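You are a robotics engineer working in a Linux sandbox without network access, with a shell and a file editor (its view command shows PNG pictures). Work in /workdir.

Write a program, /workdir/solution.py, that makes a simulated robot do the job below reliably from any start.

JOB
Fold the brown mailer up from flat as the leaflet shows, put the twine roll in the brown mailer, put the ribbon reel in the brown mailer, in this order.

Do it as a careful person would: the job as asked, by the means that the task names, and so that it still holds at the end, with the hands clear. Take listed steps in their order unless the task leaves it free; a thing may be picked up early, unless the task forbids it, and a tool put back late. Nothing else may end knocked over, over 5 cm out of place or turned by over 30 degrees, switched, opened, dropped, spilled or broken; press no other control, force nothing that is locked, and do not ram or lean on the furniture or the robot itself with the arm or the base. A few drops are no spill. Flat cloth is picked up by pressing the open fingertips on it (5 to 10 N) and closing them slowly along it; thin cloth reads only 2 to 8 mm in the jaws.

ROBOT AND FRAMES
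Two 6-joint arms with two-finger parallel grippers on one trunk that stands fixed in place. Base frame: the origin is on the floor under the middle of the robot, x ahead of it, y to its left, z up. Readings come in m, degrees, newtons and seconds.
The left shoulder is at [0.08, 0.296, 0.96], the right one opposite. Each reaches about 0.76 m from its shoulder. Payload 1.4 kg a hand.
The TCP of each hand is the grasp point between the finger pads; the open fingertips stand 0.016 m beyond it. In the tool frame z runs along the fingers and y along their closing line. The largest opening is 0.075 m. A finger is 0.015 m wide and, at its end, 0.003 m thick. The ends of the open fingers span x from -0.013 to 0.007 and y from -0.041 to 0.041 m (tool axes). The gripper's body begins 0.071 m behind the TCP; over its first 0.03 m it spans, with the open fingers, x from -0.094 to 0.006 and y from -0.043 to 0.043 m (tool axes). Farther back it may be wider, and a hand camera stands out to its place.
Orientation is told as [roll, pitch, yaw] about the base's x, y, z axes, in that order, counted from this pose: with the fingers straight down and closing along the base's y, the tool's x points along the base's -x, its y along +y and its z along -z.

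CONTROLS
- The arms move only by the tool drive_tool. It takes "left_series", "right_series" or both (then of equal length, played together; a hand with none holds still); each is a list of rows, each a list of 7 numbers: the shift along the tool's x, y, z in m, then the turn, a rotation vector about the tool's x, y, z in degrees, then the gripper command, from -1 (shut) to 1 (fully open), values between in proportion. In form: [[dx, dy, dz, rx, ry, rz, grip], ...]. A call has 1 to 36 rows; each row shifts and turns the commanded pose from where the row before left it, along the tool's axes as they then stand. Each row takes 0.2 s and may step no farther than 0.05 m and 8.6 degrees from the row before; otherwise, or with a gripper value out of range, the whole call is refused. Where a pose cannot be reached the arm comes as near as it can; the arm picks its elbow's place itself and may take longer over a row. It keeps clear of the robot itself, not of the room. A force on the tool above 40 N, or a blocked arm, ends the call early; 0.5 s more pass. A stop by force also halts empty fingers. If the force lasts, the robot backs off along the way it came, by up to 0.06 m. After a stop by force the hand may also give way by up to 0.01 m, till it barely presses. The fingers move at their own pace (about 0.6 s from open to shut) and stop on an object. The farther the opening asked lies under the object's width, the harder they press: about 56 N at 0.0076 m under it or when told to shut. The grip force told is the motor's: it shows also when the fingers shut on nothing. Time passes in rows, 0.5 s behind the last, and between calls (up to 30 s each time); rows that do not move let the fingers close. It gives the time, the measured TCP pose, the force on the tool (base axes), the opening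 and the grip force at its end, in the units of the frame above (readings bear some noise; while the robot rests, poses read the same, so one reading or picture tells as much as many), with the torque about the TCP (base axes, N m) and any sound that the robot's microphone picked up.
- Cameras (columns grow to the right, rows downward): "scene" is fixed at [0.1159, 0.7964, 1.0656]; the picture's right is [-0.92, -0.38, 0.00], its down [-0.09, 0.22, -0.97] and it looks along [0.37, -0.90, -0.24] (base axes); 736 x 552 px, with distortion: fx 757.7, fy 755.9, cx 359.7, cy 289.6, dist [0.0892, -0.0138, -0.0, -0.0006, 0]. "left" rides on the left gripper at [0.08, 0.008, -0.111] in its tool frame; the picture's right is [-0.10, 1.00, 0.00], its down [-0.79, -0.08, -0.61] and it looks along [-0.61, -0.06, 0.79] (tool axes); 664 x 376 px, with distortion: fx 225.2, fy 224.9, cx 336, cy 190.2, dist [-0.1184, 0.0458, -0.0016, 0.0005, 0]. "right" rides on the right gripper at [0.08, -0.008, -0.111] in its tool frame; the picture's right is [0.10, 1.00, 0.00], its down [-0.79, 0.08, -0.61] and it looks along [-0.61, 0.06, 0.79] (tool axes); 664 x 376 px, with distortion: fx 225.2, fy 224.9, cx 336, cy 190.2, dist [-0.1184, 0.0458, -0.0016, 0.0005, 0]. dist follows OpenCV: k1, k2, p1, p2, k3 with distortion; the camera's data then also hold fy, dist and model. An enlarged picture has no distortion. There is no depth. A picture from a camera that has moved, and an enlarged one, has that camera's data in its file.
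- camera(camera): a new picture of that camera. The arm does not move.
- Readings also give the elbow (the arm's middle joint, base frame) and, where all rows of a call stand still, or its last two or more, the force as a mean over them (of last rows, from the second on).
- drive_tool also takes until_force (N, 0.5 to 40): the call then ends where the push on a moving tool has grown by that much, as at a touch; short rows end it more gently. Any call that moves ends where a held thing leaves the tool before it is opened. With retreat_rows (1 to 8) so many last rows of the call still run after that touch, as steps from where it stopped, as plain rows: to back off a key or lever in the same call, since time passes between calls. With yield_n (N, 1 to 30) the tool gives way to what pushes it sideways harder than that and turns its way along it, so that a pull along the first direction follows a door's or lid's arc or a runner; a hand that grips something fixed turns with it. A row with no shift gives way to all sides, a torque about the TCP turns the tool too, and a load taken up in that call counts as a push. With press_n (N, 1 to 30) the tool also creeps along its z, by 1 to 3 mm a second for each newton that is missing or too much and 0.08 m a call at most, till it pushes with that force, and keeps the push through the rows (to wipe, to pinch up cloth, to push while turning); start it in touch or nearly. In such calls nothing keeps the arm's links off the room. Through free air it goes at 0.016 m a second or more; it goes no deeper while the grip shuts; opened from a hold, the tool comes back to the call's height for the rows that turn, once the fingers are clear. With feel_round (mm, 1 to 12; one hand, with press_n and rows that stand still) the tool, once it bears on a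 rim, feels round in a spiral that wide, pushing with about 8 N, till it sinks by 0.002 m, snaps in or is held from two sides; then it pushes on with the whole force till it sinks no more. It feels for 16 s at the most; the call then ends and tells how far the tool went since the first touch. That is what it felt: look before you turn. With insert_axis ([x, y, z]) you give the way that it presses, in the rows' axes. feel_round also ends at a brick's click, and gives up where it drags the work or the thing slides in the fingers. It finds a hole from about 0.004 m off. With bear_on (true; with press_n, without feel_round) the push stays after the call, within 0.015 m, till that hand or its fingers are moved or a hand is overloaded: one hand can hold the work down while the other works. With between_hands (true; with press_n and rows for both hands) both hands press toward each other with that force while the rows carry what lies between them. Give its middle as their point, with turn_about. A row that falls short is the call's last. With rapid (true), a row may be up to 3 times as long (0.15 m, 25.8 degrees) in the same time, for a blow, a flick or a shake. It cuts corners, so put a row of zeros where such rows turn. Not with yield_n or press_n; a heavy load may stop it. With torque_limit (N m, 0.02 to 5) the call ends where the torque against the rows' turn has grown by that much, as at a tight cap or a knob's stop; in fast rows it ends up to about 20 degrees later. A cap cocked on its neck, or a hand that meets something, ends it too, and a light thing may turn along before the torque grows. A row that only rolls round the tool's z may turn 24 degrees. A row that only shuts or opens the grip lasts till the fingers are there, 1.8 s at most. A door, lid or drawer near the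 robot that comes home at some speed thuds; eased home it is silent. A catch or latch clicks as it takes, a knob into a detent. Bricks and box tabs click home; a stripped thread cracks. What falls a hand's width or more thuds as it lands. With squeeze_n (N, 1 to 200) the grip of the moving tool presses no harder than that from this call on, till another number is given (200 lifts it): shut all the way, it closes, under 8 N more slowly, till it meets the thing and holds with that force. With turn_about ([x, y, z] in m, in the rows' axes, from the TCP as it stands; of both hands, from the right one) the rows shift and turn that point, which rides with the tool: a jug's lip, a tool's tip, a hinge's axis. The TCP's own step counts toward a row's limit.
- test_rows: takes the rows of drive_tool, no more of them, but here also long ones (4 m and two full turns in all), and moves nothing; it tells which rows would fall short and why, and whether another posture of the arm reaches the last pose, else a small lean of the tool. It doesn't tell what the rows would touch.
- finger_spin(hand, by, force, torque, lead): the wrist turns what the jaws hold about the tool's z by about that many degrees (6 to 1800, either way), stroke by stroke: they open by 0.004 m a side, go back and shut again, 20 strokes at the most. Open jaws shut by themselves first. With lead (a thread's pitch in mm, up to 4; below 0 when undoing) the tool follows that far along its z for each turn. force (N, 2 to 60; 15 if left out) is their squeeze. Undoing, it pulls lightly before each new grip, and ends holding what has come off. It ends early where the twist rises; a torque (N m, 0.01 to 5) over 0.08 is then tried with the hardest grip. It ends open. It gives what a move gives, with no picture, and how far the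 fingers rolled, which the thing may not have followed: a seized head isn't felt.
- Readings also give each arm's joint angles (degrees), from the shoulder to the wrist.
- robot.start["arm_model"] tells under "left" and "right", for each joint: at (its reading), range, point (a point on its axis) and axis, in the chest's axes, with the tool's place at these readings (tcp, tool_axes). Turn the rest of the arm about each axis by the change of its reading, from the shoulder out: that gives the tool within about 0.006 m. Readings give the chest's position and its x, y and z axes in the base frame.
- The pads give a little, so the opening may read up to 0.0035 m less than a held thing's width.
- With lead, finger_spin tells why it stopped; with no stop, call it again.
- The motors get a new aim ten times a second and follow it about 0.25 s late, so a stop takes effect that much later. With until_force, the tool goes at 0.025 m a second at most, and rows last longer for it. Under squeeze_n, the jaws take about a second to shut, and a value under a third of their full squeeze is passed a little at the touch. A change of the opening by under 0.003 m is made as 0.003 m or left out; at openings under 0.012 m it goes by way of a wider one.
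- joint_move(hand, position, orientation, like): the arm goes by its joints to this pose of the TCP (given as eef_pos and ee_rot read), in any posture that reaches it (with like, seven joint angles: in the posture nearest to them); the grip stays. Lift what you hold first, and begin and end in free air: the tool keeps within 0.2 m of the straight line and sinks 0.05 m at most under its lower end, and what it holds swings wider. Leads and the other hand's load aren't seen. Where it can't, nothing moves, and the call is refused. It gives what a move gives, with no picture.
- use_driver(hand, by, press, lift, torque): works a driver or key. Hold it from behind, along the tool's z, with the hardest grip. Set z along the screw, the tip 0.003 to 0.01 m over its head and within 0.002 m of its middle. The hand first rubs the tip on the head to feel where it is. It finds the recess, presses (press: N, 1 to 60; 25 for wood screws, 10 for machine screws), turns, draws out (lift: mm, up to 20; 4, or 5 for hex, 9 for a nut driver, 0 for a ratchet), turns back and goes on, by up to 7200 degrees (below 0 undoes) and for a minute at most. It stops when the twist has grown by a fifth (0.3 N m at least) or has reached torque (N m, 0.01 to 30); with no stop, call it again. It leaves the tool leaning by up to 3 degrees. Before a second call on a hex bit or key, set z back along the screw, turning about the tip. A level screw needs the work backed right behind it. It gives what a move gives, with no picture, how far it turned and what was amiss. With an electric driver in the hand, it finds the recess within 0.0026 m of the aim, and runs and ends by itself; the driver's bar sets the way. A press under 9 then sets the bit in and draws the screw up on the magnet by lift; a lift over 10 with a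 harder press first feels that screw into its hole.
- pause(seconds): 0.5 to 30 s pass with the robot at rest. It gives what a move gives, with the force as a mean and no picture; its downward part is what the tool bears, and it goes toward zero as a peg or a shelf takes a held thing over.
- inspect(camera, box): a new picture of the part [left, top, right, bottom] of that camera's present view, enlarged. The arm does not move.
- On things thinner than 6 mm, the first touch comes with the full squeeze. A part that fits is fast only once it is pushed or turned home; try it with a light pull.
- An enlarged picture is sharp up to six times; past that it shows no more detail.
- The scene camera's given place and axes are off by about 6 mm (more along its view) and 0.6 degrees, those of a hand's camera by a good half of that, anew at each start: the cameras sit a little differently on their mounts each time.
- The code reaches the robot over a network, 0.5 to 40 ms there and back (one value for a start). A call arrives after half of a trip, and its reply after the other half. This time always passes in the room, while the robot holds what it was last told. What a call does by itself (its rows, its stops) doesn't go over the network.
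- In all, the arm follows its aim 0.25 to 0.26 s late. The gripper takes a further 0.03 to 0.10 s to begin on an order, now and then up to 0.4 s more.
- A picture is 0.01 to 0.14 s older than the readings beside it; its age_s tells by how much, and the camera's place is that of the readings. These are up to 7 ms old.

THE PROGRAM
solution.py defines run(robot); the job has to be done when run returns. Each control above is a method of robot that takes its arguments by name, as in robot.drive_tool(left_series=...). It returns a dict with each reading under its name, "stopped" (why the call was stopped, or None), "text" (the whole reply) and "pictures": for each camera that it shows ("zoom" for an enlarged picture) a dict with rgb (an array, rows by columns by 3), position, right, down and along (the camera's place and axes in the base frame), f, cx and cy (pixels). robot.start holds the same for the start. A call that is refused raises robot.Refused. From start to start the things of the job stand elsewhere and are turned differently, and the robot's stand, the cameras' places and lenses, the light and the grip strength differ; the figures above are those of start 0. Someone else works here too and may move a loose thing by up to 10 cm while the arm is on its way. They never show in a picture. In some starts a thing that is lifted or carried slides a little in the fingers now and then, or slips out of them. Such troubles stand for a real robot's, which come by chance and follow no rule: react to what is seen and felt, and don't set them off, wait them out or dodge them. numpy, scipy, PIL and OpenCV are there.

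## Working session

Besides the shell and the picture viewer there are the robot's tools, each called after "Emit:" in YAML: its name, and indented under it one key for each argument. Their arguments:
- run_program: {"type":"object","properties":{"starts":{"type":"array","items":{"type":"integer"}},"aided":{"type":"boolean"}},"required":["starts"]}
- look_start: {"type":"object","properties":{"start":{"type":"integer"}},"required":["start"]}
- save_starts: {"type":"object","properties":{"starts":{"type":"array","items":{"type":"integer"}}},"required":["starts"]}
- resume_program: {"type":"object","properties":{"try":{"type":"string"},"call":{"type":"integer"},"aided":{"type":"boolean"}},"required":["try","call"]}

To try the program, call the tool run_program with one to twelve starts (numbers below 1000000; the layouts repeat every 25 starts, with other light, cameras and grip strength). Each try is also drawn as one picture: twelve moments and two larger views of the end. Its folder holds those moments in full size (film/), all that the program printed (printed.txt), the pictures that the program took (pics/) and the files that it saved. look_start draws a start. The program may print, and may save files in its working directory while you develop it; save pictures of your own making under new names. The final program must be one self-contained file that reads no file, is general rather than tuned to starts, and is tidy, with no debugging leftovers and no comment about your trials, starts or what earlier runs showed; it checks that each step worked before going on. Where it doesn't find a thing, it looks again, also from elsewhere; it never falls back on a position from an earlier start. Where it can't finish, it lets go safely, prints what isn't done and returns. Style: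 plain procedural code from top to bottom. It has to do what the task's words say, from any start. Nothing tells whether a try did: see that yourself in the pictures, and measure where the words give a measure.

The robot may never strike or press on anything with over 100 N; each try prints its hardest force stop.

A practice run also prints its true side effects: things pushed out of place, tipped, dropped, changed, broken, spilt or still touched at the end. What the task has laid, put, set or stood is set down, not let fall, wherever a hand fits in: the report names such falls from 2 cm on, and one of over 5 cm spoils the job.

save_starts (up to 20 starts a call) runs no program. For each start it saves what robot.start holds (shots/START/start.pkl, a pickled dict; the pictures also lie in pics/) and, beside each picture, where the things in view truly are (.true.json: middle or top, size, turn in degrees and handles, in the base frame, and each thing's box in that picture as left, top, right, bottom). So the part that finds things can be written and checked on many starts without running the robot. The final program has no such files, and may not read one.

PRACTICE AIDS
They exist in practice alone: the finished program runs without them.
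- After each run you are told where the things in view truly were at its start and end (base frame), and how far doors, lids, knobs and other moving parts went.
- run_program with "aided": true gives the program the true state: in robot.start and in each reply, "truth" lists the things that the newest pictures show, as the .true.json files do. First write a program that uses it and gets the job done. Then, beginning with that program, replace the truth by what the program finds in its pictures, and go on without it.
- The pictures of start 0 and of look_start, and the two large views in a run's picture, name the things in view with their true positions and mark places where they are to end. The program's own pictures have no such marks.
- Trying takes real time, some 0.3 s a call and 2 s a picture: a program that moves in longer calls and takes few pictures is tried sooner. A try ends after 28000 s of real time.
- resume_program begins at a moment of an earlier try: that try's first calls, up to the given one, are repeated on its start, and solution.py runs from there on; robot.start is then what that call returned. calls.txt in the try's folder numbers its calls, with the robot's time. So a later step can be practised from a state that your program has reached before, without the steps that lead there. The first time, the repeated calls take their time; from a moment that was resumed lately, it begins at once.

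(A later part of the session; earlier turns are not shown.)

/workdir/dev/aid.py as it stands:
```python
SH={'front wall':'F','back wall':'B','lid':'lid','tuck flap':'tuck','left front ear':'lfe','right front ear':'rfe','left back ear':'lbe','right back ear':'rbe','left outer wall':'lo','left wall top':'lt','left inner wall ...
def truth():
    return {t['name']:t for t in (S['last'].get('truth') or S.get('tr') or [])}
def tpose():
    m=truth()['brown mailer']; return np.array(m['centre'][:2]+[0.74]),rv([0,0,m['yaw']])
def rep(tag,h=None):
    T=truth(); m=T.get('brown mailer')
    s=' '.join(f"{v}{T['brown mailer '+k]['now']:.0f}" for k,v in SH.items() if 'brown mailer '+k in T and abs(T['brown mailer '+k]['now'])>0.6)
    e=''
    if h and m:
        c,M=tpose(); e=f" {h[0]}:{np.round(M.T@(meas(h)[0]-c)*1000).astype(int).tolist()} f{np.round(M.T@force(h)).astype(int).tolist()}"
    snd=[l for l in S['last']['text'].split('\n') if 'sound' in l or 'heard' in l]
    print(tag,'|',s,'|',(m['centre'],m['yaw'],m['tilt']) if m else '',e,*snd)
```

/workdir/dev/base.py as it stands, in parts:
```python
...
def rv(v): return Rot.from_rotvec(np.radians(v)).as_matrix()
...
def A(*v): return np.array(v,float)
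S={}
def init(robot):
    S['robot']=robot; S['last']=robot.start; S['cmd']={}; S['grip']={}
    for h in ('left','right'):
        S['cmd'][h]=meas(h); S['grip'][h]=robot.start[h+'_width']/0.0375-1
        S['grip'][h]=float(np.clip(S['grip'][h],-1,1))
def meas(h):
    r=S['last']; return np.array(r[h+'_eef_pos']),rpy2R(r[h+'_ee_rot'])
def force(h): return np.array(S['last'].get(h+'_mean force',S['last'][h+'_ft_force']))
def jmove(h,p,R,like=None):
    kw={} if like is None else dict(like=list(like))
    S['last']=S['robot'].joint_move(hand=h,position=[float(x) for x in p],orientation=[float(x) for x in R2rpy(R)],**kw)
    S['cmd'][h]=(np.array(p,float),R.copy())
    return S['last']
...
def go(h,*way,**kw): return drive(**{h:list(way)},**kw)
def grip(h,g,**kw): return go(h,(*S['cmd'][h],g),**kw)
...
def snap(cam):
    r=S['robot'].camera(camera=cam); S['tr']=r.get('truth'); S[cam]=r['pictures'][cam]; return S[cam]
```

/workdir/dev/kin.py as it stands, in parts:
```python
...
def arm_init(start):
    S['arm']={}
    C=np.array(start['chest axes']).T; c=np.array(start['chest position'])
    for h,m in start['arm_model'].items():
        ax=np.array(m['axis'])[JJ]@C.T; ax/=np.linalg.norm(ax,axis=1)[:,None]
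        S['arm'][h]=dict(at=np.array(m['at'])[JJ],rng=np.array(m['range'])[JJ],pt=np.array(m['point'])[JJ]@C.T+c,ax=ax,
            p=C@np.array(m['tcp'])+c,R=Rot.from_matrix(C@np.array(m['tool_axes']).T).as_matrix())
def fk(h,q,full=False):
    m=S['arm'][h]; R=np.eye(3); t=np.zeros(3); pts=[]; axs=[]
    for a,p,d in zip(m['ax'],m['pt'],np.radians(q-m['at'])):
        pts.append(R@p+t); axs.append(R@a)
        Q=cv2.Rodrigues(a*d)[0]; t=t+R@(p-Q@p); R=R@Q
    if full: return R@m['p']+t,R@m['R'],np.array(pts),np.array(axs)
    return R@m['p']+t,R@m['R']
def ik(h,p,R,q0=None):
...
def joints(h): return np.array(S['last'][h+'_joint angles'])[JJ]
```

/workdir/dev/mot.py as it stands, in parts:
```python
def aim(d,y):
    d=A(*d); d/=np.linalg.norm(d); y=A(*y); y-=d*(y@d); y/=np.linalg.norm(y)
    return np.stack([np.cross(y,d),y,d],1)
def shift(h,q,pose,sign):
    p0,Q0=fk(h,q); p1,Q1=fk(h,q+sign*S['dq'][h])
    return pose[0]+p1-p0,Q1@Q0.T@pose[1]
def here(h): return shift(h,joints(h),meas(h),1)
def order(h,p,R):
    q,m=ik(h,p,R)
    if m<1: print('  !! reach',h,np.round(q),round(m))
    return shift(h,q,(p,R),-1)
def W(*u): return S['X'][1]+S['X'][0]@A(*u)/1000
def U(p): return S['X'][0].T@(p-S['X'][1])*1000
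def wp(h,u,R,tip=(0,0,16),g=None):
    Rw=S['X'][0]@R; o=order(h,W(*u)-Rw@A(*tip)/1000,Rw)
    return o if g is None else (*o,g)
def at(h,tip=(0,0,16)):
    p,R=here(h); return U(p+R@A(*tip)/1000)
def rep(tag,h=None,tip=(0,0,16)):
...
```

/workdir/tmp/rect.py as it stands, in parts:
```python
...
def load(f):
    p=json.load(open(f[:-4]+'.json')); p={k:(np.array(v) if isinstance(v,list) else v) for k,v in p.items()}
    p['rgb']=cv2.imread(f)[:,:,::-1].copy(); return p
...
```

Emit:
run_program:
  starts: [10]
  aided: true

```text
start 10: the program ran to its end; ended at 79 s after 56 calls; force stops 0; side effects: box is still touched; picture: runs/011_start10/film.png
truly, at the start (base frame, m): brown mailer middle [0.405, 0.015, 0.741], turned -76.0 degrees; twine roll middle [0.451, 0.285, 0.759], turned -15.0 degrees; brown mailer inside top [0.409, 0.016, 0.743], turned -76.0 degrees; ribbon reel middle [0.593, -0.148, 0.75], turned -171.0 degrees; wooden tray middle [0.465, 0.545, 0.754], turned -90.0 degrees; brown mailer left inner wall middle [0.364, 0.184, 0.741], turned to -0.0 degrees (shut 90.0, open 0.0); brown mailer right inner wall middle [0.446, -0.154, 0.741], turned to -0.0 degrees (shut 90.0, open 0.0); brown mailer left wall top middle [0.371, 0.156, 0.741], turned to -0.0 degrees (shut 90.0, open 0.0); brown mailer right wall top middle [0.439, -0.125, 0.741], turned to -0.0 degrees (shut 90.0, open 0.0); brown mailer right front ear middle [0.356, -0.107, 0.741], turned to -0.0 degrees (shut 90.0, open 0.0)
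truly, at the end (base frame, m): brown mailer middle [0.409, 0.013, 0.741], turned -76.0 degrees; twine roll middle [0.451, 0.285, 0.759], turned -15.0 degrees; brown mailer inside top [0.413, 0.014, 0.743], turned -76.0 degrees; ribbon reel middle [0.593, -0.148, 0.75], turned -171.0 degrees; brown mailer left outer wall middle [0.381, 0.124, 0.742], turned to 0.1 degrees (shut 90.0, open 0.0); brown mailer right inner wall middle [0.452, -0.155, 0.742], turned to 0.0 degrees (shut 90.0, open 0.0); brown mailer right wall top middle [0.445, -0.127, 0.742], turned to -0.1 degrees (shut 90.0, open 0.0); brown mailer back wall middle [0.485, 0.032, 0.741], turned to 0.0 degrees (shut 90.0, open 0.0); brown mailer front wall middle [0.334, -0.006, 0.742], turned to 0.1 degrees (shut 90.0, open 0.0); brown mailer left back ear middle [0.457, 0.136, 0.742], turned to 0.1 degrees (shut 90.0, open 0.0); brown mailer left wall top middle [0.374, 0.153, 0.742], turned to -0.0 degrees (shut 90.0, open 0.0); brown mailer left front ear middle [0.309, 0.098, 0.742], turned to 0.0 degrees (shut 90.0, open 0.0); brown mailer right outer wall middle [0.438, -0.098, 0.742], turned to 0.0 degrees (shut 90.0, open 0.0); brown mailer left inner wall middle [0.366, 0.181, 0.742], turned to -0.0 degrees (shut 90.0, open 0.0); brown mailer right front ear middle [0.362, -0.11, 0.742], turned to -0.0 degrees (shut 90.0, open 0.0); brown mailer right back ear middle [0.51, -0.072, 0.742], turned to 0.0 degrees (shut 90.0, open 0.0)
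truly, parts that move: brown mailer left inner wall turns from 90 (shut) to 0 (open) degrees: -0 at the start, -0 to -0 on the way, -0 at the end; brown mailer right inner wall turns from 90 (shut) to 0 (open) degrees: -0 at the start, -0 to 1.9 on the way, 0 at the end; brown mailer left wall top turns from 90 (shut) to 0 (open) degrees: -0 at the start, -0 to -0 on the way, -0 at the end; brown mailer right wall top turns from 90 (shut) to 0 (open) degrees: -0 at the start, -0.1 to 2.1 on the way, -0.1 at the end; brown mailer right front ear turns from 90 (shut) to 0 (open) degrees: -0 at the start, -0 to -0 on the way, -0 at the end; brown mailer left outer wall turns from 90 (shut) to 0 (open) degrees: -0 at the start, -0 to 0.1 on the way, 0.1 at the end; brown mailer front wall turns from 90 (shut) to 0 (open) degrees: 0 at the start, 0 to 0.1 on the way, 0.1 at the end; brown mailer back wall turns from 90 (shut) to 0 (open) degrees: -0 at the start, -0 to -0 on the way, 0 at the end
[198.9, -25.1, 6.7] f[6, 1, -1]
  z12 | ro3 rt2 ri2 | M[2, 3, 0] y0 t0  r:[198.5, -25.4, 9.5] f[5, 1, -2]
  back | rt1 ri1 | M[2, 3, 0] y0 t0 
A20 down | rt1 ri1 | M[2, 3, 0] y0 t0  r:[208.3, -22.9, 0.2] f[1, 0, 0]
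  push | rt1 ri1 | M[2, 3, 0] y0 t0  r:[199.5, -24.0, -1.4] f[5, 1, 2]
  z0 | rt1 ri1 | M[2, 3, 0] y0 t0  r:[199.4, -24.1, -0.9] f[5, 2, 0]
  z3 | rt1 ri1 | M[2, 3, 0] y0 t0  r:[199.7, -24.1, -0.6] f[5, 5, -1]
  z6 | ro1 rt1 ri1 | M[2, 3, 0] y0 t0  r:[199.6, -24.7, 0.2] f[4, -2, -1]
  z9 | ro2 rt1 ri1 | M[2, 3, 0] y0 t0  r:[199.7, -24.6, 3.5] f[4, 0, -5]
  z12 | ro3 rt1 ri1 | M[2, 3, 0] y0 t0  r:[199.3, -24.1, 5.7] f[5, 3, -2]
  back | rt1 ri1 | M[2, 3, 0] y0 t0 
A40 down | rt1 ri1 | M[2, 3, 0] y0 t0  r:[209.2, -25.2, -0.7] f[-4, -10, 3]
  push | ro2 rt1 ri1 | M[2, 3, 0] y0 t0  r:[197.2, -21.7, -0.7] f[7, 3, 4]
  z0 | ro2 rt1 ri1 | M[2, 3, 0] y0 t0  r:[197.3, -22.3, -0.4] f[5, 1, 2]
  z3 | ro2 rt1 ri1 | M[2, 3, 0] y0 t0  r:[197.2, -22.7, 0.4] f[6, 5, -3]
  z6 | ro2 rt1 ri1 | M[2, 3, 0] y0 t0  r:[197.2, -22.7, 0.1] f[6, 2, 0]
  z9 | ro2 rt1 ri1 | M[2, 3, 0] y0 t0  r:[197.3, -23.0, 0.5] f[6, -1, -2]
  z12 | ro3 rt2 ri1 | M[2, 3, 0] y0 t0  r:[197.3, -22.5, 3.5] f[5, 6, -4]
  back | rt1 ri1 | M[2, 3, 0] y0 t0 
C17 down | rt1 ri1 | M[3, 3, 0] y0 t0  r:[208.2, -24.2, -0.9] f[1, 1, 2]
  push | rt1 ri1 | M[3, 3, 0] y0 t0  r:[199.5, -22.6, -1.3] f[6, 1, 3]
  z0 | rt1 ri1 | M[3, 3, 0] y0 t0  r:[199.5, -22.7, -0.8] f[6, 3, -1]
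  z3 | rt1 ri1 | M[3, 3, 0] y0 t0  r:[199.5, -22.8, -0.8] f[6, 3, 0]
  z6 | rt1 ri1 | M[3, 3, 0] y0 t0  r:[199.7, -22.8, -0.5] f[6, 5, -2]
  z9 | ro1 rt1 ri1 | M[3, 3, 0] y0 t0  r:[199.8, -23.3, 2.5] f[5, 3, -1]
  z12 | ro2 rt1 ri1 | M[3, 3, 0] y0 t0  r:[199.9, -23.1, 4.2] f[6, 3, -1]
  back | rt1 ri1 | M[3, 3, 0] y0 t0 
B0 down | rt1 ri1 | M[3, 3, 0] y0 t0  r:[207.4, -23.4, -1.3] f[1, 1, 2]
  push |  | M[3, 3, 0] y0 t0  r:[204.6, -22.9, -1.9] f[7, 1, 4]
  z0 |  | M[3, 3, 0] y0 t0  r:[204.7, -22.9, -1.6] f[6, 2, 1]
  z3 |  | M[3, 3, 0] y0 t0  r:[204.9, -23.0, -1.3] f[7, 2, -1]
  z6 |  | M[3, 3, 0] y0 t0  r:[205.0, -23.2, -0.9] f[5, 2, -2]
  z9 | ro1 rt1 ri1 | M[3, 3, 0] y0 t0  r:[204.9, -23.3, 1.9] f[6, 0, 0]
  z12 | ro2 rt2 ri2 | M[3, 3, 0] y0 t0  r:[204.4, -23.7, 5.9] f[7, 0, -3]
  back | rt1 ri1 | M[3, 3, 0] y0 t0 
B6 down |  | M[3, 3, 0] y0 t0  r:[208.2, -24.7, -0.0] f[0, 1, 2]
  push |  | M[3, 3, 0] y0 t0  r:[180.7, -22.7, 2.5] f[0, 1, 2]
  z0 |  | M[3, 3, 0] y0 t0  r:[180.2, -22.9, 2.8] f[1, 3, 1]
  back |  | M[3, 3, 0] y0 t0
```

```bash
cd /workdir
cat > dev/e6.py <<'E'
def best(h,u,R):
    return max((R,R@rv([0,0,180])),key=lambda Q: ik(h,W(*u),S['X'][0]@Q)[1])
def run(robot):
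    init(robot); arm_init(robot.start)
    S['dq']={'left':A(0.42,0.41,-0.15,0.71,2.04,0.95),'right':A(-0.69,0.79,-0.7,2.3,0.89,1.49)}
    S['X']=(rv([0,0,-76]),A(.405,.015,.74))
    RL=best('left',(-40,0,0),aim((0.5,-0.1,-1),(0,1,0)))
    jmove('left',*wp('left',(-30,5,80),RL))
    go('left',wp('left',(-30,5,6),RL),still=1)
    go('left',wp('left',(-30,5,-2),RL),step=.004,still=1)
    go('left',S['cmd']['left'],still=6,press_n=28,bear_on=True); rep('Lpress','left')
    a=np.radians(35); RR=best('right',(60,-100,0),aim((-.0,np.sin(a),-np.cos(a)),(0,1,0))); sg=-np.sign(RR[1,1]); tip=(-4,sg*20,16); g=40/37.5-1
    u=60
    jmove('right',*wp('right',(u+40,-118,70),RR,tip)); snap('right')
    go('right',wp('right',(u,-116,50),RR,tip,g),wp('right',(u,-116,5),RR,tip,g))
    go('right',wp('right',(u,-114,-4),RR,tip),step=.005,still=1); rep(f'down','right',tip)
    go('right',wp('right',(u,-76,-4),RR,tip),step=.004,still=1); rep(f'push','right',tip)
    for z in (2,6,9,12,15,18):
        go('right',wp('right',(u,-76,z),RR,tip),step=0.001); rep(f'  z{z}','right',tip)
        if at('right',tip)[2]>12: break
    for v in (-80,-65,-55,-45,-35,-25):
        go('right',wp('right',(u,v,24),RR,tip),step=0.003,still=1); rep(f'v{v}','right',tip)
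        go('right',wp('right',(u,-95,20),RR,tip),step=0.008,still=1); rep(f'   back')
    S['last']=robot.pause(seconds=30); rep('30s')
    snap('right')
    go('right',wp('right',(u,-120,20),RR,tip),wp('right',(150,-120,60),RR,tip))
    a=np.radians(30); RR=best('right',(200,-25,0),aim((-np.sin(a),0,-np.cos(a)),(1,0,0))); sg=np.sign(RR[0,1]); tip=(-4,sg*37.5,16); g=1;v=-22
    go('right',wp('right',(212,v,50),RR,tip,g),wp('right',(212,v,5),RR,tip,g))
    go('right',wp('right',(210,v,-4),RR,tip),step=.005,still=1)
    go('right',wp('right',(176,v,-4),RR,tip),step=.004,still=1); rep(f'push','right',tip)
    for uu,z in ((176,20),(170,30),(150,35),(130,40),(110,40),(95,40)):
        go('right',wp('right',(uu,v,z),RR,tip),step=0.002); rep(f'  {uu} {z}','right',tip)
    snap('right');snap('left')
    go('right',wp('right',(170,v,30),RR,tip),step=0.01,still=2); rep(f'  back','right',tip)
E
cat dev/base.py dev/kin.py dev/aid.py dev/mot.py dev/e6.py > solution.py
```

```text
(no output)
```

Emit:
run_program:
  starts: [10]
  aided: true

```text
start 10: the program ran to its end; ended at 112 s after 42 calls; force stops 0; side effects: box is still touched; box back is still touched; picture: runs/012_start10/film.png
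truly, at the start (base frame, m): brown mailer middle [0.405, 0.015, 0.741], turned -76.0 degrees; twine roll middle [0.451, 0.285, 0.759], turned -15.0 degrees; brown mailer inside top [0.409, 0.016, 0.743], turned -76.0 degrees; ribbon reel middle [0.593, -0.148, 0.75], turned -171.0 degrees; wooden tray middle [0.465, 0.545, 0.754], turned -90.0 degrees; brown mailer left inner wall middle [0.364, 0.184, 0.741], turned to -0.0 degrees (shut 90.0, open 0.0); brown mailer right inner wall middle [0.446, -0.154, 0.741], turned to -0.0 degrees (shut 90.0, open 0.0); brown mailer left wall top middle [0.371, 0.156, 0.741], turned to -0.0 degrees (shut 90.0, open 0.0); brown mailer right wall top middle [0.439, -0.125, 0.741], turned to -0.0 degrees (shut 90.0, open 0.0); brown mailer right front ear middle [0.356, -0.107, 0.741], turned to -0.0 degrees (shut 90.0, open 0.0)
truly, at the end (base frame, m): brown mailer middle [0.431, -0.006, 0.741], turned -77.0 degrees; twine roll middle [0.451, 0.285, 0.759], turned -15.0 degrees; brown mailer inside top [0.435, -0.005, 0.743], turned -77.0 degrees; ribbon reel middle [0.593, -0.148, 0.75], turned -171.0 degrees; brown mailer back wall middle [0.507, 0.012, 0.741], turned to 0.0 degrees (shut 90.0, open 0.0); brown mailer right outer wall middle [0.458, -0.118, 0.742], turned to 0.0 degrees (shut 90.0, open 0.0); brown mailer right front ear middle [0.382, -0.129, 0.742], turned to -0.0 degrees (shut 90.0, open 0.0); brown mailer right wall top middle [0.465, -0.147, 0.742], turned to -0.2 degrees (shut 90.0, open 0.0); brown mailer right inner wall middle [0.472, -0.175, 0.742], turned to 0.2 degrees (shut 90.0, open 0.0); brown mailer front wall middle [0.356, -0.024, 0.742], turned to 0.1 degrees (shut 90.0, open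 0.0); brown mailer left outer wall middle [0.404, 0.105, 0.742], turned to 0.2 degrees (shut 90.0, open 0.0); brown mailer left back ear middle [0.481, 0.116, 0.742], turned to 0.1 degrees (shut 90.0, open 0.0); brown mailer left front ear middle [0.332, 0.08, 0.742], turned to 0.0 degrees (shut 90.0, open 0.0); brown mailer left wall top middle [0.397, 0.135, 0.742], turned to -0.0 degrees (shut 90.0, open 0.0); brown mailer right back ear middle [0.531, -0.093, 0.742], turned to 0.0 degrees (shut 90.0, open 0.0); brown mailer lid middle [0.581, 0.03, 0.742], turned to -0.0 degrees (shut 90.0, open 0.0)
truly, parts that move: brown mailer left inner wall turns from 90 (shut) to 0 (open) degrees: -0 at the start, -0 to -0 on the way, -0 at the end; brown mailer right inner wall turns from 90 (shut) to 0 (open) degrees: -0 at the start, -0 to 0.2 on the way, 0.2 at the end; brown mailer left wall top turns from 90 (shut) to 0 (open) degrees: -0 at the start, -0 to -0 on the way, -0 at the end; brown mailer right wall top turns from 90 (shut) to 0 (open) degrees: -0 at the start, -0.2 to -0 on the way, -0.2 at the end; brown mailer right front ear turns from 90 (shut) to 0 (open) degrees: -0 at the start, -0 to -0 on the way, -0 at the end; brown mailer back wall turns from 90 (shut) to 0 (open) degrees: -0 at the start, -0 to 0.1 on the way, 0 at the end; brown mailer left outer wall turns from 90 (shut) to 0 (open) degrees: -0 at the start, -0 to 0.3 on the way, 0.2 at the end; brown mailer front wall turns from 90 (shut) to 0 (open) degrees: 0 at the start, 0 to 0.1 on the way, 0.1 at the end
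Lpress |  | M[13, 11, 1] y0 t0  l:[-7.7, 17.8, 1.5] f[-10, -6, 14]
down |  | M[21, 15, 0] y-1 t0  r:[61.0, -114.8, 1.4] f[2, -4, 7]
push |  | M[21, 15, 0] y-1 t0  r:[63.7, -111.7, 0.9] f[-1, -20, 23]
  z2 |  | M[21, 15, 0] y-1 t0  r:[63.5, -111.7, 1.4] f[-2, -18, 20]
  z6 |  | M[21, 15, 0] y-1 t0  r:[62.2, -86.4, 6.9] f[2, -5, 4]
  z9 |  | M[21, 15, 0] y-1 t0  r:[60.5, -80.4, 9.9] f[2, -2, 2]
  z12 |  | M[21, 15, 0] y-1 t0  r:[60.3, -80.2, 10.3] f[2, 0, 0]
  z15 |  | M[21, 15, 0] y-1 t0  r:[59.4, -79.3, 11.9] f[1, 0, -2]
  z18 |  | M[22, 15, 0] y-1 t0  r:[60.2, -78.5, 14.4] f[0, 0, -1]
v-80 |  | M[22, 15, 0] y-1 t0  r:[59.3, -79.4, 22.2] f[0, 2, -2]
   back |  | M[22, 15, 0] y-1 t0 
v-65 |  | M[23, 16, 0] y-1 t0  r:[59.4, -64.7, 25.8] f[0, -2, 1]
   back |  | M[23, 16, 0] y-1 t0 
v-55 |  | M[23, 16, 0] y-1 t0  r:[60.3, -56.7, 26.2] f[1, -3, 1]
   back |  | M[23, 16, 0] y-1 t0 
v-45 |  | M[23, 16, 0] y-1 t0  r:[62.5, -56.6, 23.3] f[2, -6, 2]
   back |  | M[23, 16, 0] y-1 t0 
v-35 |  | M[24, 18, 0] y0 t0  r:[65.0, -56.0, 19.6] f[1, -7, 2]
   back |  | M[24, 18, 0] y0 t0 
v-25 |  | M[25, 19, 0] y0 t0  r:[66.1, -53.7, 15.9] f[2, -11, 4]
   back |  | M[25, 19, 0] y0 t0 
30s |  | M[27, 20, 0] y0 t0 
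push |  | M[27, 20, 0] y0 t0  r:[189.8, -19.9, 1.8] f[3, 5, 6]
  176 20 |  | M[27, 20, 0] y0 t0  r:[182.3, -24.8, 17.2] f[0, 4, -4]
  170 30 |  | M[27, 20, 0] y0 t0  r:[175.7, -23.4, 26.1] f[0, 0, -1]
  150 35 |  | M[27, 20, 0] y0 t0  r:[156.6, -25.0, 31.8] f[1, 1, -1]
  130 40 |  | M[27, 20, 0] y0 t0  r:[135.2, -25.8, 38.1] f[0, 2, -1]
  110 40 |  | M[27, 20, 0] y0 t0  r:[116.8, -25.4, 39.3] f[1, 1, -1]
  95 40 |  | M[27, 20, 0] y-1 t0  r:[116.5, -25.9, 39.3] f[7, 1, 0]
  back |  | M[27, 20, 0] y-1 t0  r:[176.9, -22.1, 33.4] f[-1, -3, 0]
```

```bash
cd /workdir
cat > dev/e7.py <<'E'
def run(robot):
    init(robot); arm_init(robot.start); L=[]
    S['dq']={'left':A(0.42,0.41,-0.15,0.71,2.04,0.95),'right':A(-0.69,0.79,-0.7,2.3,0.89,1.49)}
    S['X']=(rv([0,0,-90]),A(0,0,.74)); rng=np.random.default_rng(0)
    h='right'
    for u,d,y in (((250,400,0),(0,0,-1),(-1,0,0)),((260,360,0),(-.4,.3,-1),(-1,-1,0)),((280,440,0),(0,.3,-1),(0,-1,0))):
        R=aim(d,y); up=A(*u)+[0,0,50]
        jmove(h,*wp(h,up,R)); grip(h,-1)
        go(h,wp(h,u,R),step=.01,still=1)
        for i in range(14):
            dd=A(*rng.uniform(-12,12,2),-rng.uniform(12,25))
            r=go(h,wp(h,A(*u)+dd,R@rv(rng.uniform(-3,3,3))),step=.01,still=3)
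            L.append((h,S['cmd'][h],joints(h),meas(h),force(h),r[h+'_torque'],here(h)))
        go(h,wp(h,up,R))
    pickle.dump((L,dict(robot.start)),open('k.pkl','wb'))
E
cat dev/base.py dev/kin.py dev/aid.py dev/mot.py dev/e7.py > solution.py
```

```text
(no output)
```

Emit:
run_program:
  starts: [10]
  aided: true

```text
start 10: the program ran to its end; ended at 79 s after 54 calls; force stops 0; side effects: none; picture: runs/013_start10/film.png
truly, at the start (base frame, m): brown mailer middle [0.405, 0.015, 0.741], turned -76.0 degrees; twine roll middle [0.451, 0.285, 0.759], turned -15.0 degrees; brown mailer inside top [0.409, 0.016, 0.743], turned -76.0 degrees; ribbon reel middle [0.593, -0.148, 0.75], turned -171.0 degrees; wooden tray middle [0.465, 0.545, 0.754], turned -90.0 degrees; brown mailer left inner wall middle [0.364, 0.184, 0.741], turned to -0.0 degrees (shut 90.0, open 0.0); brown mailer right inner wall middle [0.446, -0.154, 0.741], turned to -0.0 degrees (shut 90.0, open 0.0); brown mailer left wall top middle [0.371, 0.156, 0.741], turned to -0.0 degrees (shut 90.0, open 0.0); brown mailer right wall top middle [0.439, -0.125, 0.741], turned to -0.0 degrees (shut 90.0, open 0.0); brown mailer right front ear middle [0.356, -0.107, 0.741], turned to -0.0 degrees (shut 90.0, open 0.0)
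truly, at the end (base frame, m): brown mailer middle [0.405, 0.015, 0.741], turned -76.0 degrees; twine roll middle [0.451, 0.285, 0.759], turned -15.0 degrees; brown mailer inside top [0.409, 0.016, 0.743], turned -76.0 degrees; ribbon reel middle [0.593, -0.148, 0.75], turned -171.0 degrees; brown mailer right inner wall middle [0.446, -0.154, 0.741], turned to -0.0 degrees (shut 90.0, open 0.0); brown mailer right wall top middle [0.439, -0.125, 0.741], turned to -0.0 degrees (shut 90.0, open 0.0); brown mailer right outer wall middle [0.432, -0.096, 0.741], turned to -0.0 degrees (shut 90.0, open 0.0); brown mailer right front ear middle [0.356, -0.107, 0.741], turned to -0.0 degrees (shut 90.0, open 0.0); brown mailer right back ear middle [0.505, -0.071, 0.741], turned to 0.0 degrees (shut 90.0, open 0.0); brown mailer right lid wing middle [0.579, -0.041, 0.741], turned to 0.0 degrees (shut 90.0, open 0.0); brown mailer front wall middle [0.33, -0.003, 0.741], turned to 0.0 degrees (shut 90.0, open 0.0); brown mailer back wall middle [0.481, 0.034, 0.741], turned to -0.0 degrees (shut 90.0, open 0.0); wooden tray middle [0.465, 0.545, 0.754], turned -90.0 degrees; brown mailer lid middle [0.555, 0.052, 0.741], turned to -0.0 degrees (shut 90.0, open 0.0); brown mailer tuck flap middle [0.626, 0.069, 0.741], turned to -0.0 degrees (shut 90.0, open 0.0); brown mailer left inner wall middle [0.364, 0.184, 0.741], turned to -0.0 degrees (shut 90.0, open 0.0)
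truly, parts that move: brown mailer left inner wall turns from 90 (shut) to 0 (open) degrees: -0 at the start, -0 to -0 on the way, -0 at the end; brown mailer right inner wall turns from 90 (shut) to 0 (open) degrees: -0 at the start, -0 to -0 on the way, -0 at the end; brown mailer left wall top turns from 90 (shut) to 0 (open) degrees: -0 at the start, -0 to -0 on the way, -0 at the end; brown mailer right wall top turns from 90 (shut) to 0 (open) degrees: -0 at the start, -0 to -0 on the way, -0 at the end; brown mailer right front ear turns from 90 (shut) to 0 (open) degrees: -0 at the start, -0 to -0 on the way, -0 at the end; brown mailer right outer wall turns from 90 (shut) to 0 (open) degrees: -0 at the start, -0 to -0 on the way, -0 at the end; brown mailer right back ear turns from 90 (shut) to 0 (open) degrees: 0 at the start, 0 to 0 on the way, 0 at the end; brown mailer front wall turns from 90 (shut) to 0 (open) degrees: 0 at the start, 0 to 0 on the way, 0 at the end
```

```bash
cd /workdir; cat > tmp/t5.py <<'E'
for f in ('base','kin'): exec(open(f'dev/{f}.py').read())
import glob
np.set_printoptions(precision=2,suppress=True,linewidth=170)
L,st=pickle.load(open(glob.glob('runs/013*/k.pkl')[0],'rb')); arm_init(st)
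DQ=[];TA=[]
for h,cmd,q,me,f,tq,tr in L:
    dq=np.radians(ik(h,*cmd,q)[0]-ik(h,*me,q)[0]); P,Q,pts,axs=fk(h,q,True)
    J=np.vstack([np.cross(axs,P-pts).T,axs.T]); DQ.append(dq); TA.append(-J.T@np.r_[f,tq])
DQ,TA=np.array(DQ),np.array(TA)
for j in range(6):
    k,b=np.polyfit(DQ[:,j],TA[:,j],1); print(j,round(k,1),round(b,2),'res',np.std(TA[:,j]-k*DQ[:,j]-b).round(2),'range',TA[:,j].min().round(2),TA[:,j].max().round(2))
print(np.array([[ (l[6][0]+l[6][1]@A(-.004,0,.016))[2]*1000-740,l[4][2]] for l in L]).T)
E
python3 tmp/t5.py
```

```text
0 77.1 0.01 res 0.25 range -2.0 2.06
1 78.9 -0.26 res 0.68 range 1.13 7.46
2 96.7 -0.37 res 0.74 range -0.92 2.96
3 12.3 0.13 res 0.64 range -2.01 0.74
4 11.8 -0.01 res 0.19 range -0.88 1.08
5 9.8 -0.02 res 0.11 range -0.48 0.18
[[-2.52 -2.82 -3.29 -2.58 -3.63 -2.69 -3.5  -2.38 -3.24 -2.15 -2.03 -2.61 -2.81 -3.26  1.63  1.88  0.68  2.06  1.21  1.18  1.24  2.54  1.84  1.72  2.02  2.32  1.72
   1.12 -2.15 -2.47 -1.52 -2.74 -2.66 -2.24 -3.01 -1.62 -2.68 -2.43 -2.7  -1.99 -3.06 -1.99]
 [ 5.01  8.38  9.05  5.62 12.61  5.69 10.88  7.32 10.11  8.42  4.35  7.32  8.75  9.7  31.79 14.08 34.47 18.09 25.78 25.81 31.78 12.38 17.12 20.11 19.73 20.09 24.15
  27.33 15.7  20.04  7.07 17.51 17.63 12.65 17.48  7.28 20.38 12.43 14.73  8.96 19.31 12.71]]
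```

```bash
cd /workdir
python3 - <<'E'
s=open('dev/mot.py').read()
s=s.replace('''def order(h,p,R):
    q,m=ik(h,p,R)
    if m<1: print('  !! reach',h,np.round(q),round(m))
    return shift(h,q,(p,R),-1)''','''KJ=A(80,80,80,10,10,10)
def order(h,p,R,F=None,pt=None):
    q,m=ik(h,p,R)
    if m<1: print('  !! reach',h,np.round(q),round(m))
    dq=-S['dq'][h]
    P,Q,pts,axs=fk(h,q,True)
    if F is not None: dq=dq+np.degrees(np.cross(axs,pt-pts)@F/KJ)
    p1,Q1=fk(h,q+dq)
    return p+p1-P,Q1@Q.T@R''')
s=s.replace('''def wp(h,u,R,tip=(0,0,16),g=None):
    Rw=S['X'][0]@R; o=order(h,W(*u)-Rw@A(*tip)/1000,Rw)''','''def best(h,u,R):
    return max((R,R@rv([0,0,180])),key=lambda Q: ik(h,W(*u),S['X'][0]@Q)[1])
def wp(h,u,R,tip=(-4,0,16),g=None,F=None):
    Rw=S['X'][0]@R; o=order(h,W(*u)-Rw@A(*tip)/1000,Rw,None if F is None else S['X'][0]@A(*F),W(*u))''')
s=s.replace("tip=(0,0,16)","tip=(-4,0,16)")
open('dev/mot.py','w').write(s)
E
cat > dev/e6.py <<'E'
def run(robot):
    init(robot); arm_init(robot.start)
    S['dq']={'left':A(0.42,0.41,-0.15,0.71,2.04,0.95),'right':A(-0.69,0.79,-0.7,2.3,0.89,1.49)}
    S['X']=(rv([0,0,-76]),A(.405,.015,.74))
    RL=best('left',(-40,0,0),aim((0.5,-0.1,-1),(0,1,0))); hp=(-30,0,1)
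    jmove('left',*wp('left',(-30,0,80),RL))
    go('left',wp('left',(-30,0,8),RL),still=1)
    go('left',wp('left',hp,RL,F=(0,0,-2)),step=.004,still=1)
    go('left',wp('left',hp,RL,F=(0,0,-25)),step=.004,still=1); rep('Lpress','left')
    a=np.radians(15); RR=best('right',(60,-100,0),aim((-.0,np.sin(a),-np.cos(a)),(0,1,0))); sg=-np.sign(RR[1,1]); tip=(-4,sg*20,16); g=40/37.5-1
    u=60
    jmove('right',*wp('right',(u+40,-118,70),RR,tip)); snap('right')
    go('right',wp('right',(u,-111,50),RR,tip,g),wp('right',(u,-111,5),RR,tip,g))
    go('right',wp('right',(u,-111,-1),RR,tip,F=(0,0,-2)),step=.003,still=1); rep(f'down','right',tip)
    go('right',wp('right',(u,-103,-1),RR,tip,F=(0,2,-1.5)),step=.003,still=1); rep(f'touch','right',tip)
    go('right',wp('right',(u,-103,-1),RR,tip,F=(0,7,-1.5)),step=.003,still=1); rep(f'push','right',tip)
    for z in (0,2,4,6,8,10,12):
        go('right',wp('right',(u,-103,z),RR,tip,F=(0,7,1.5)),step=0.001); rep(f'  z{z}','right',tip)
        if at('right',tip)[2]>12: break
    for v in (-80,-65,-55,-45):
        go('right',wp('right',(u,v,24),RR,tip),step=0.003,still=1); rep(f'v{v}','right',tip)
        go('right',wp('right',(u,-95,20),RR,tip),step=0.008,still=1); rep(f'   back')
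    S['last']=robot.pause(seconds=30); rep('30s')
    snap('right')
    go('right',wp('right',(u,-120,20),RR,tip),wp('right',(150,-120,60),RR,tip))
    a=np.radians(20); RR=best('right',(200,-25,0),aim((-np.sin(a),0,-np.cos(a)),(1,0,0))); sg=np.sign(RR[0,1]); tip=(-4,sg*37.5,16); g=1;v=-22
    go('right',wp('right',(206,v,50),RR,tip,g),wp('right',(206,v,5),RR,tip,g))
    go('right',wp('right',(206,v,-1),RR,tip,F=(0,0,-2)),step=.003,still=1)
    go('right',wp('right',(197,v,-1),RR,tip,F=(-2,0,-1.5)),step=.003,still=1)
    go('right',wp('right',(197,v,-1),RR,tip,F=(-5,0,-1.5)),step=.003,still=1); rep(f'push','right',tip)
    for uu,z,f in ((197,10,5),(194,20,4),(185,30,2),(150,35,0),(130,40,0),(110,40,0)):
        go('right',wp('right',(uu,v,z),RR,tip,F=(-f,0,0)),step=0.002); rep(f'  {uu} {z}','right',tip)
    snap('right');snap('left')
    go('right',wp('right',(190,v,20),RR,tip),step=0.01,still=2); rep(f'  back','right',tip)
E
cat dev/base.py dev/kin.py dev/aid.py dev/mot.py dev/e6.py > solution.py
```

```text
(no output)
```

Emit:
run_program:
  starts: [10]
  aided: true

```text
start 10: the program ran to its end; ended at 107 s after 41 calls; force stops 0; side effects: box is still touched; box right inner is still touched; picture: runs/014_start10/film.png
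truly, at the start (base frame, m): brown mailer middle [0.405, 0.015, 0.741], turned -76.0 degrees; twine roll middle [0.451, 0.285, 0.759], turned -15.0 degrees; brown mailer inside top [0.409, 0.016, 0.743], turned -76.0 degrees; ribbon reel middle [0.593, -0.148, 0.75], turned -171.0 degrees; wooden tray middle [0.465, 0.545, 0.754], turned -90.0 degrees; brown mailer left inner wall middle [0.364, 0.184, 0.741], turned to -0.0 degrees (shut 90.0, open 0.0); brown mailer right inner wall middle [0.446, -0.154, 0.741], turned to -0.0 degrees (shut 90.0, open 0.0); brown mailer left wall top middle [0.371, 0.156, 0.741], turned to -0.0 degrees (shut 90.0, open 0.0); brown mailer right wall top middle [0.439, -0.125, 0.741], turned to -0.0 degrees (shut 90.0, open 0.0); brown mailer right front ear middle [0.356, -0.107, 0.741], turned to -0.0 degrees (shut 90.0, open 0.0)
truly, at the end (base frame, m): brown mailer middle [0.415, 0.017, 0.741], turned -74.0 degrees; twine roll middle [0.451, 0.285, 0.759], turned -15.0 degrees; brown mailer inside top [0.418, 0.018, 0.743], turned -74.0 degrees; ribbon reel middle [0.593, -0.148, 0.75], turned -171.0 degrees; brown mailer right inner wall middle [0.462, -0.147, 0.755], turned to 30.7 degrees (shut 90.0, open 0.0); brown mailer right wall top middle [0.455, -0.122, 0.742], turned to 1.1 degrees (shut 90.0, open 0.0); brown mailer left outer wall middle [0.383, 0.127, 0.742], turned to 0.4 degrees (shut 90.0, open 0.0); brown mailer right outer wall middle [0.446, -0.094, 0.741], turned to -0.0 degrees (shut 90.0, open 0.0); brown mailer right front ear middle [0.371, -0.107, 0.742], turned to 0.0 degrees (shut 90.0, open 0.0); brown mailer back wall middle [0.49, 0.038, 0.742], turned to 0.2 degrees (shut 90.0, open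 0.0); brown mailer front wall middle [0.34, -0.005, 0.742], turned to 1.1 degrees (shut 90.0, open 0.0); brown mailer left back ear middle [0.459, 0.141, 0.742], turned to 0.1 degrees (shut 90.0, open 0.0); brown mailer left front ear middle [0.311, 0.099, 0.742], turned to 0.0 degrees (shut 90.0, open 0.0); brown mailer left wall top middle [0.375, 0.156, 0.742], turned to -0.0 degrees (shut 90.0, open 0.0); brown mailer left inner wall middle [0.367, 0.184, 0.742], turned to -0.0 degrees (shut 90.0, open 0.0); brown mailer right back ear middle [0.518, -0.065, 0.742], turned to 0.0 degrees (shut 90.0, open 0.0)
truly, parts that move: brown mailer left inner wall turns from 90 (shut) to 0 (open) degrees: -0 at the start, -0 to -0 on the way, -0 at the end; brown mailer right inner wall turns from 90 (shut) to 0 (open) degrees: -0 at the start, -0 to 108.1 on the way, 30.7 at the end; brown mailer left wall top turns from 90 (shut) to 0 (open) degrees: -0 at the start, -0 to -0 on the way, -0 at the end; brown mailer right wall top turns from 90 (shut) to 0 (open) degrees: -0 at the start, -0 to 21.5 on the way, 1.1 at the end; brown mailer right front ear turns from 90 (shut) to 0 (open) degrees: -0 at the start, -0 to -0 on the way, 0 at the end; brown mailer left outer wall turns from 90 (shut) to 0 (open) degrees: -0 at the start, -0 to 0.4 on the way, 0.4 at the end; brown mailer back wall turns from 90 (shut) to 0 (open) degrees: -0 at the start, -0 to 0.2 on the way, 0.2 at the end; brown mailer front wall turns from 90 (shut) to 0 (open) degrees: 0 at the start, 0 to 2.5 on the way, 1.1 at the end
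Lpress |  |   l:[-36.7, -3.8, -1.3] f[-1, -5, 26]
down |  |   r:[61.5, -112.7, 0.2] f[0, 0, 3]
touch |  |   r:[61.3, -107.2, 0.6] f[2, -5, 2]
push |  | M[1, 5, 0] y2 t0  r:[66.2, -99.0, 1.6] f[2, -7, 1]
  z0 | F1 | M[1, 6, 0] y2 t0  r:[67.3, -96.7, 2.6] f[0, -1, -2]
  z2 | F1 | M[1, 6, 0] y2 t0  r:[67.6, -96.6, 2.7] f[1, -4, -3]
  z4 | F1 | M[1, 6, 0] y2 t0  r:[67.8, -96.3, 3.5] f[2, -4, -4]
  z6 | F2 | M[1, 6, 0] y2 t0  r:[67.8, -96.3, 3.8] f[1, -4, -6]
  z8 | F2 | M[1, 6, 0] y3 t0  r:[67.9, -96.3, 3.9] f[3, -5, -5]
  z10 | F2 | M[1, 6, 1] y3 t0  r:[67.8, -96.2, 5.0] f[1, -3, -6]
  z12 | F1 | M[2, 7, 0] y3 t0  r:[68.0, -94.5, 9.0] f[5, -10, -3]
v-80 | F1 | M[2, 7, 0] y3 t0  r:[67.8, -105.8, 16.5] f[-2, -1, -1]
   back | F1 | M[2, 7, 0] y3 t0 
v-65 | F1 | M[2, 7, 0] y3 t0  r:[72.1, -106.3, 18.5] f[2, -11, 2]
   back | F1 | M[2, 7, 0] y3 t0 
v-55 | F1 | M[2, 7, 0] y3 t0  r:[74.5, -106.9, 20.1] f[2, -14, 4]
   back | F1 | M[1, 7, 0] y3 t0 
v-45 | F1 | M[1, 9, 0] y2 t0  r:[76.7, -104.2, 14.8] f[-2, -8, 1]
   back | F1 | M[1, 9, 0] y2 t0 
30s | F1 | M[1, 9, 0] y2 t0 
push | F1 | M[1, 9, 0] y2 t0  r:[200.0, -23.8, -1.1] f[6, -2, 1]
  197 10 | F1 ro2 rt1 ri1 | M[1, 9, 0] y2 t0  r:[199.6, -23.9, 6.4] f[7, 3, -3]
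  194 20 | F1 ro4 rt4 ri4 | M[1, 9, 0] y2 t0  r:[198.8, -24.1, 15.9] f[5, 0, -1]
  185 30 | F1 ro7 rt7 ri7 | M[0, 9, 0] y2 t0  r:[196.8, -24.1, 25.7] f[5, 2, -1]
  150 35 | F1 rt22 ri19 | M[0, 10, 0] y2 t0  r:[186.0, -23.9, 34.8] f[7, 1, 2]
  130 40 | F1 rt11 ri67 | M[0, 10, 0] y2 t0  r:[159.2, -24.6, 49.9] f[6, 1, 6]
  110 40 | F1 ro1 rt17 ri108 | M[0, 10, 0] y2 t0  r:[117.6, -24.9, 45.8] f[1, -1, 1]
  back | F1 rt1 ri31 | M[0, 10, 0] y2 t0  r:[193.9, -22.4, 26.3] f[2, -1, 4]
```

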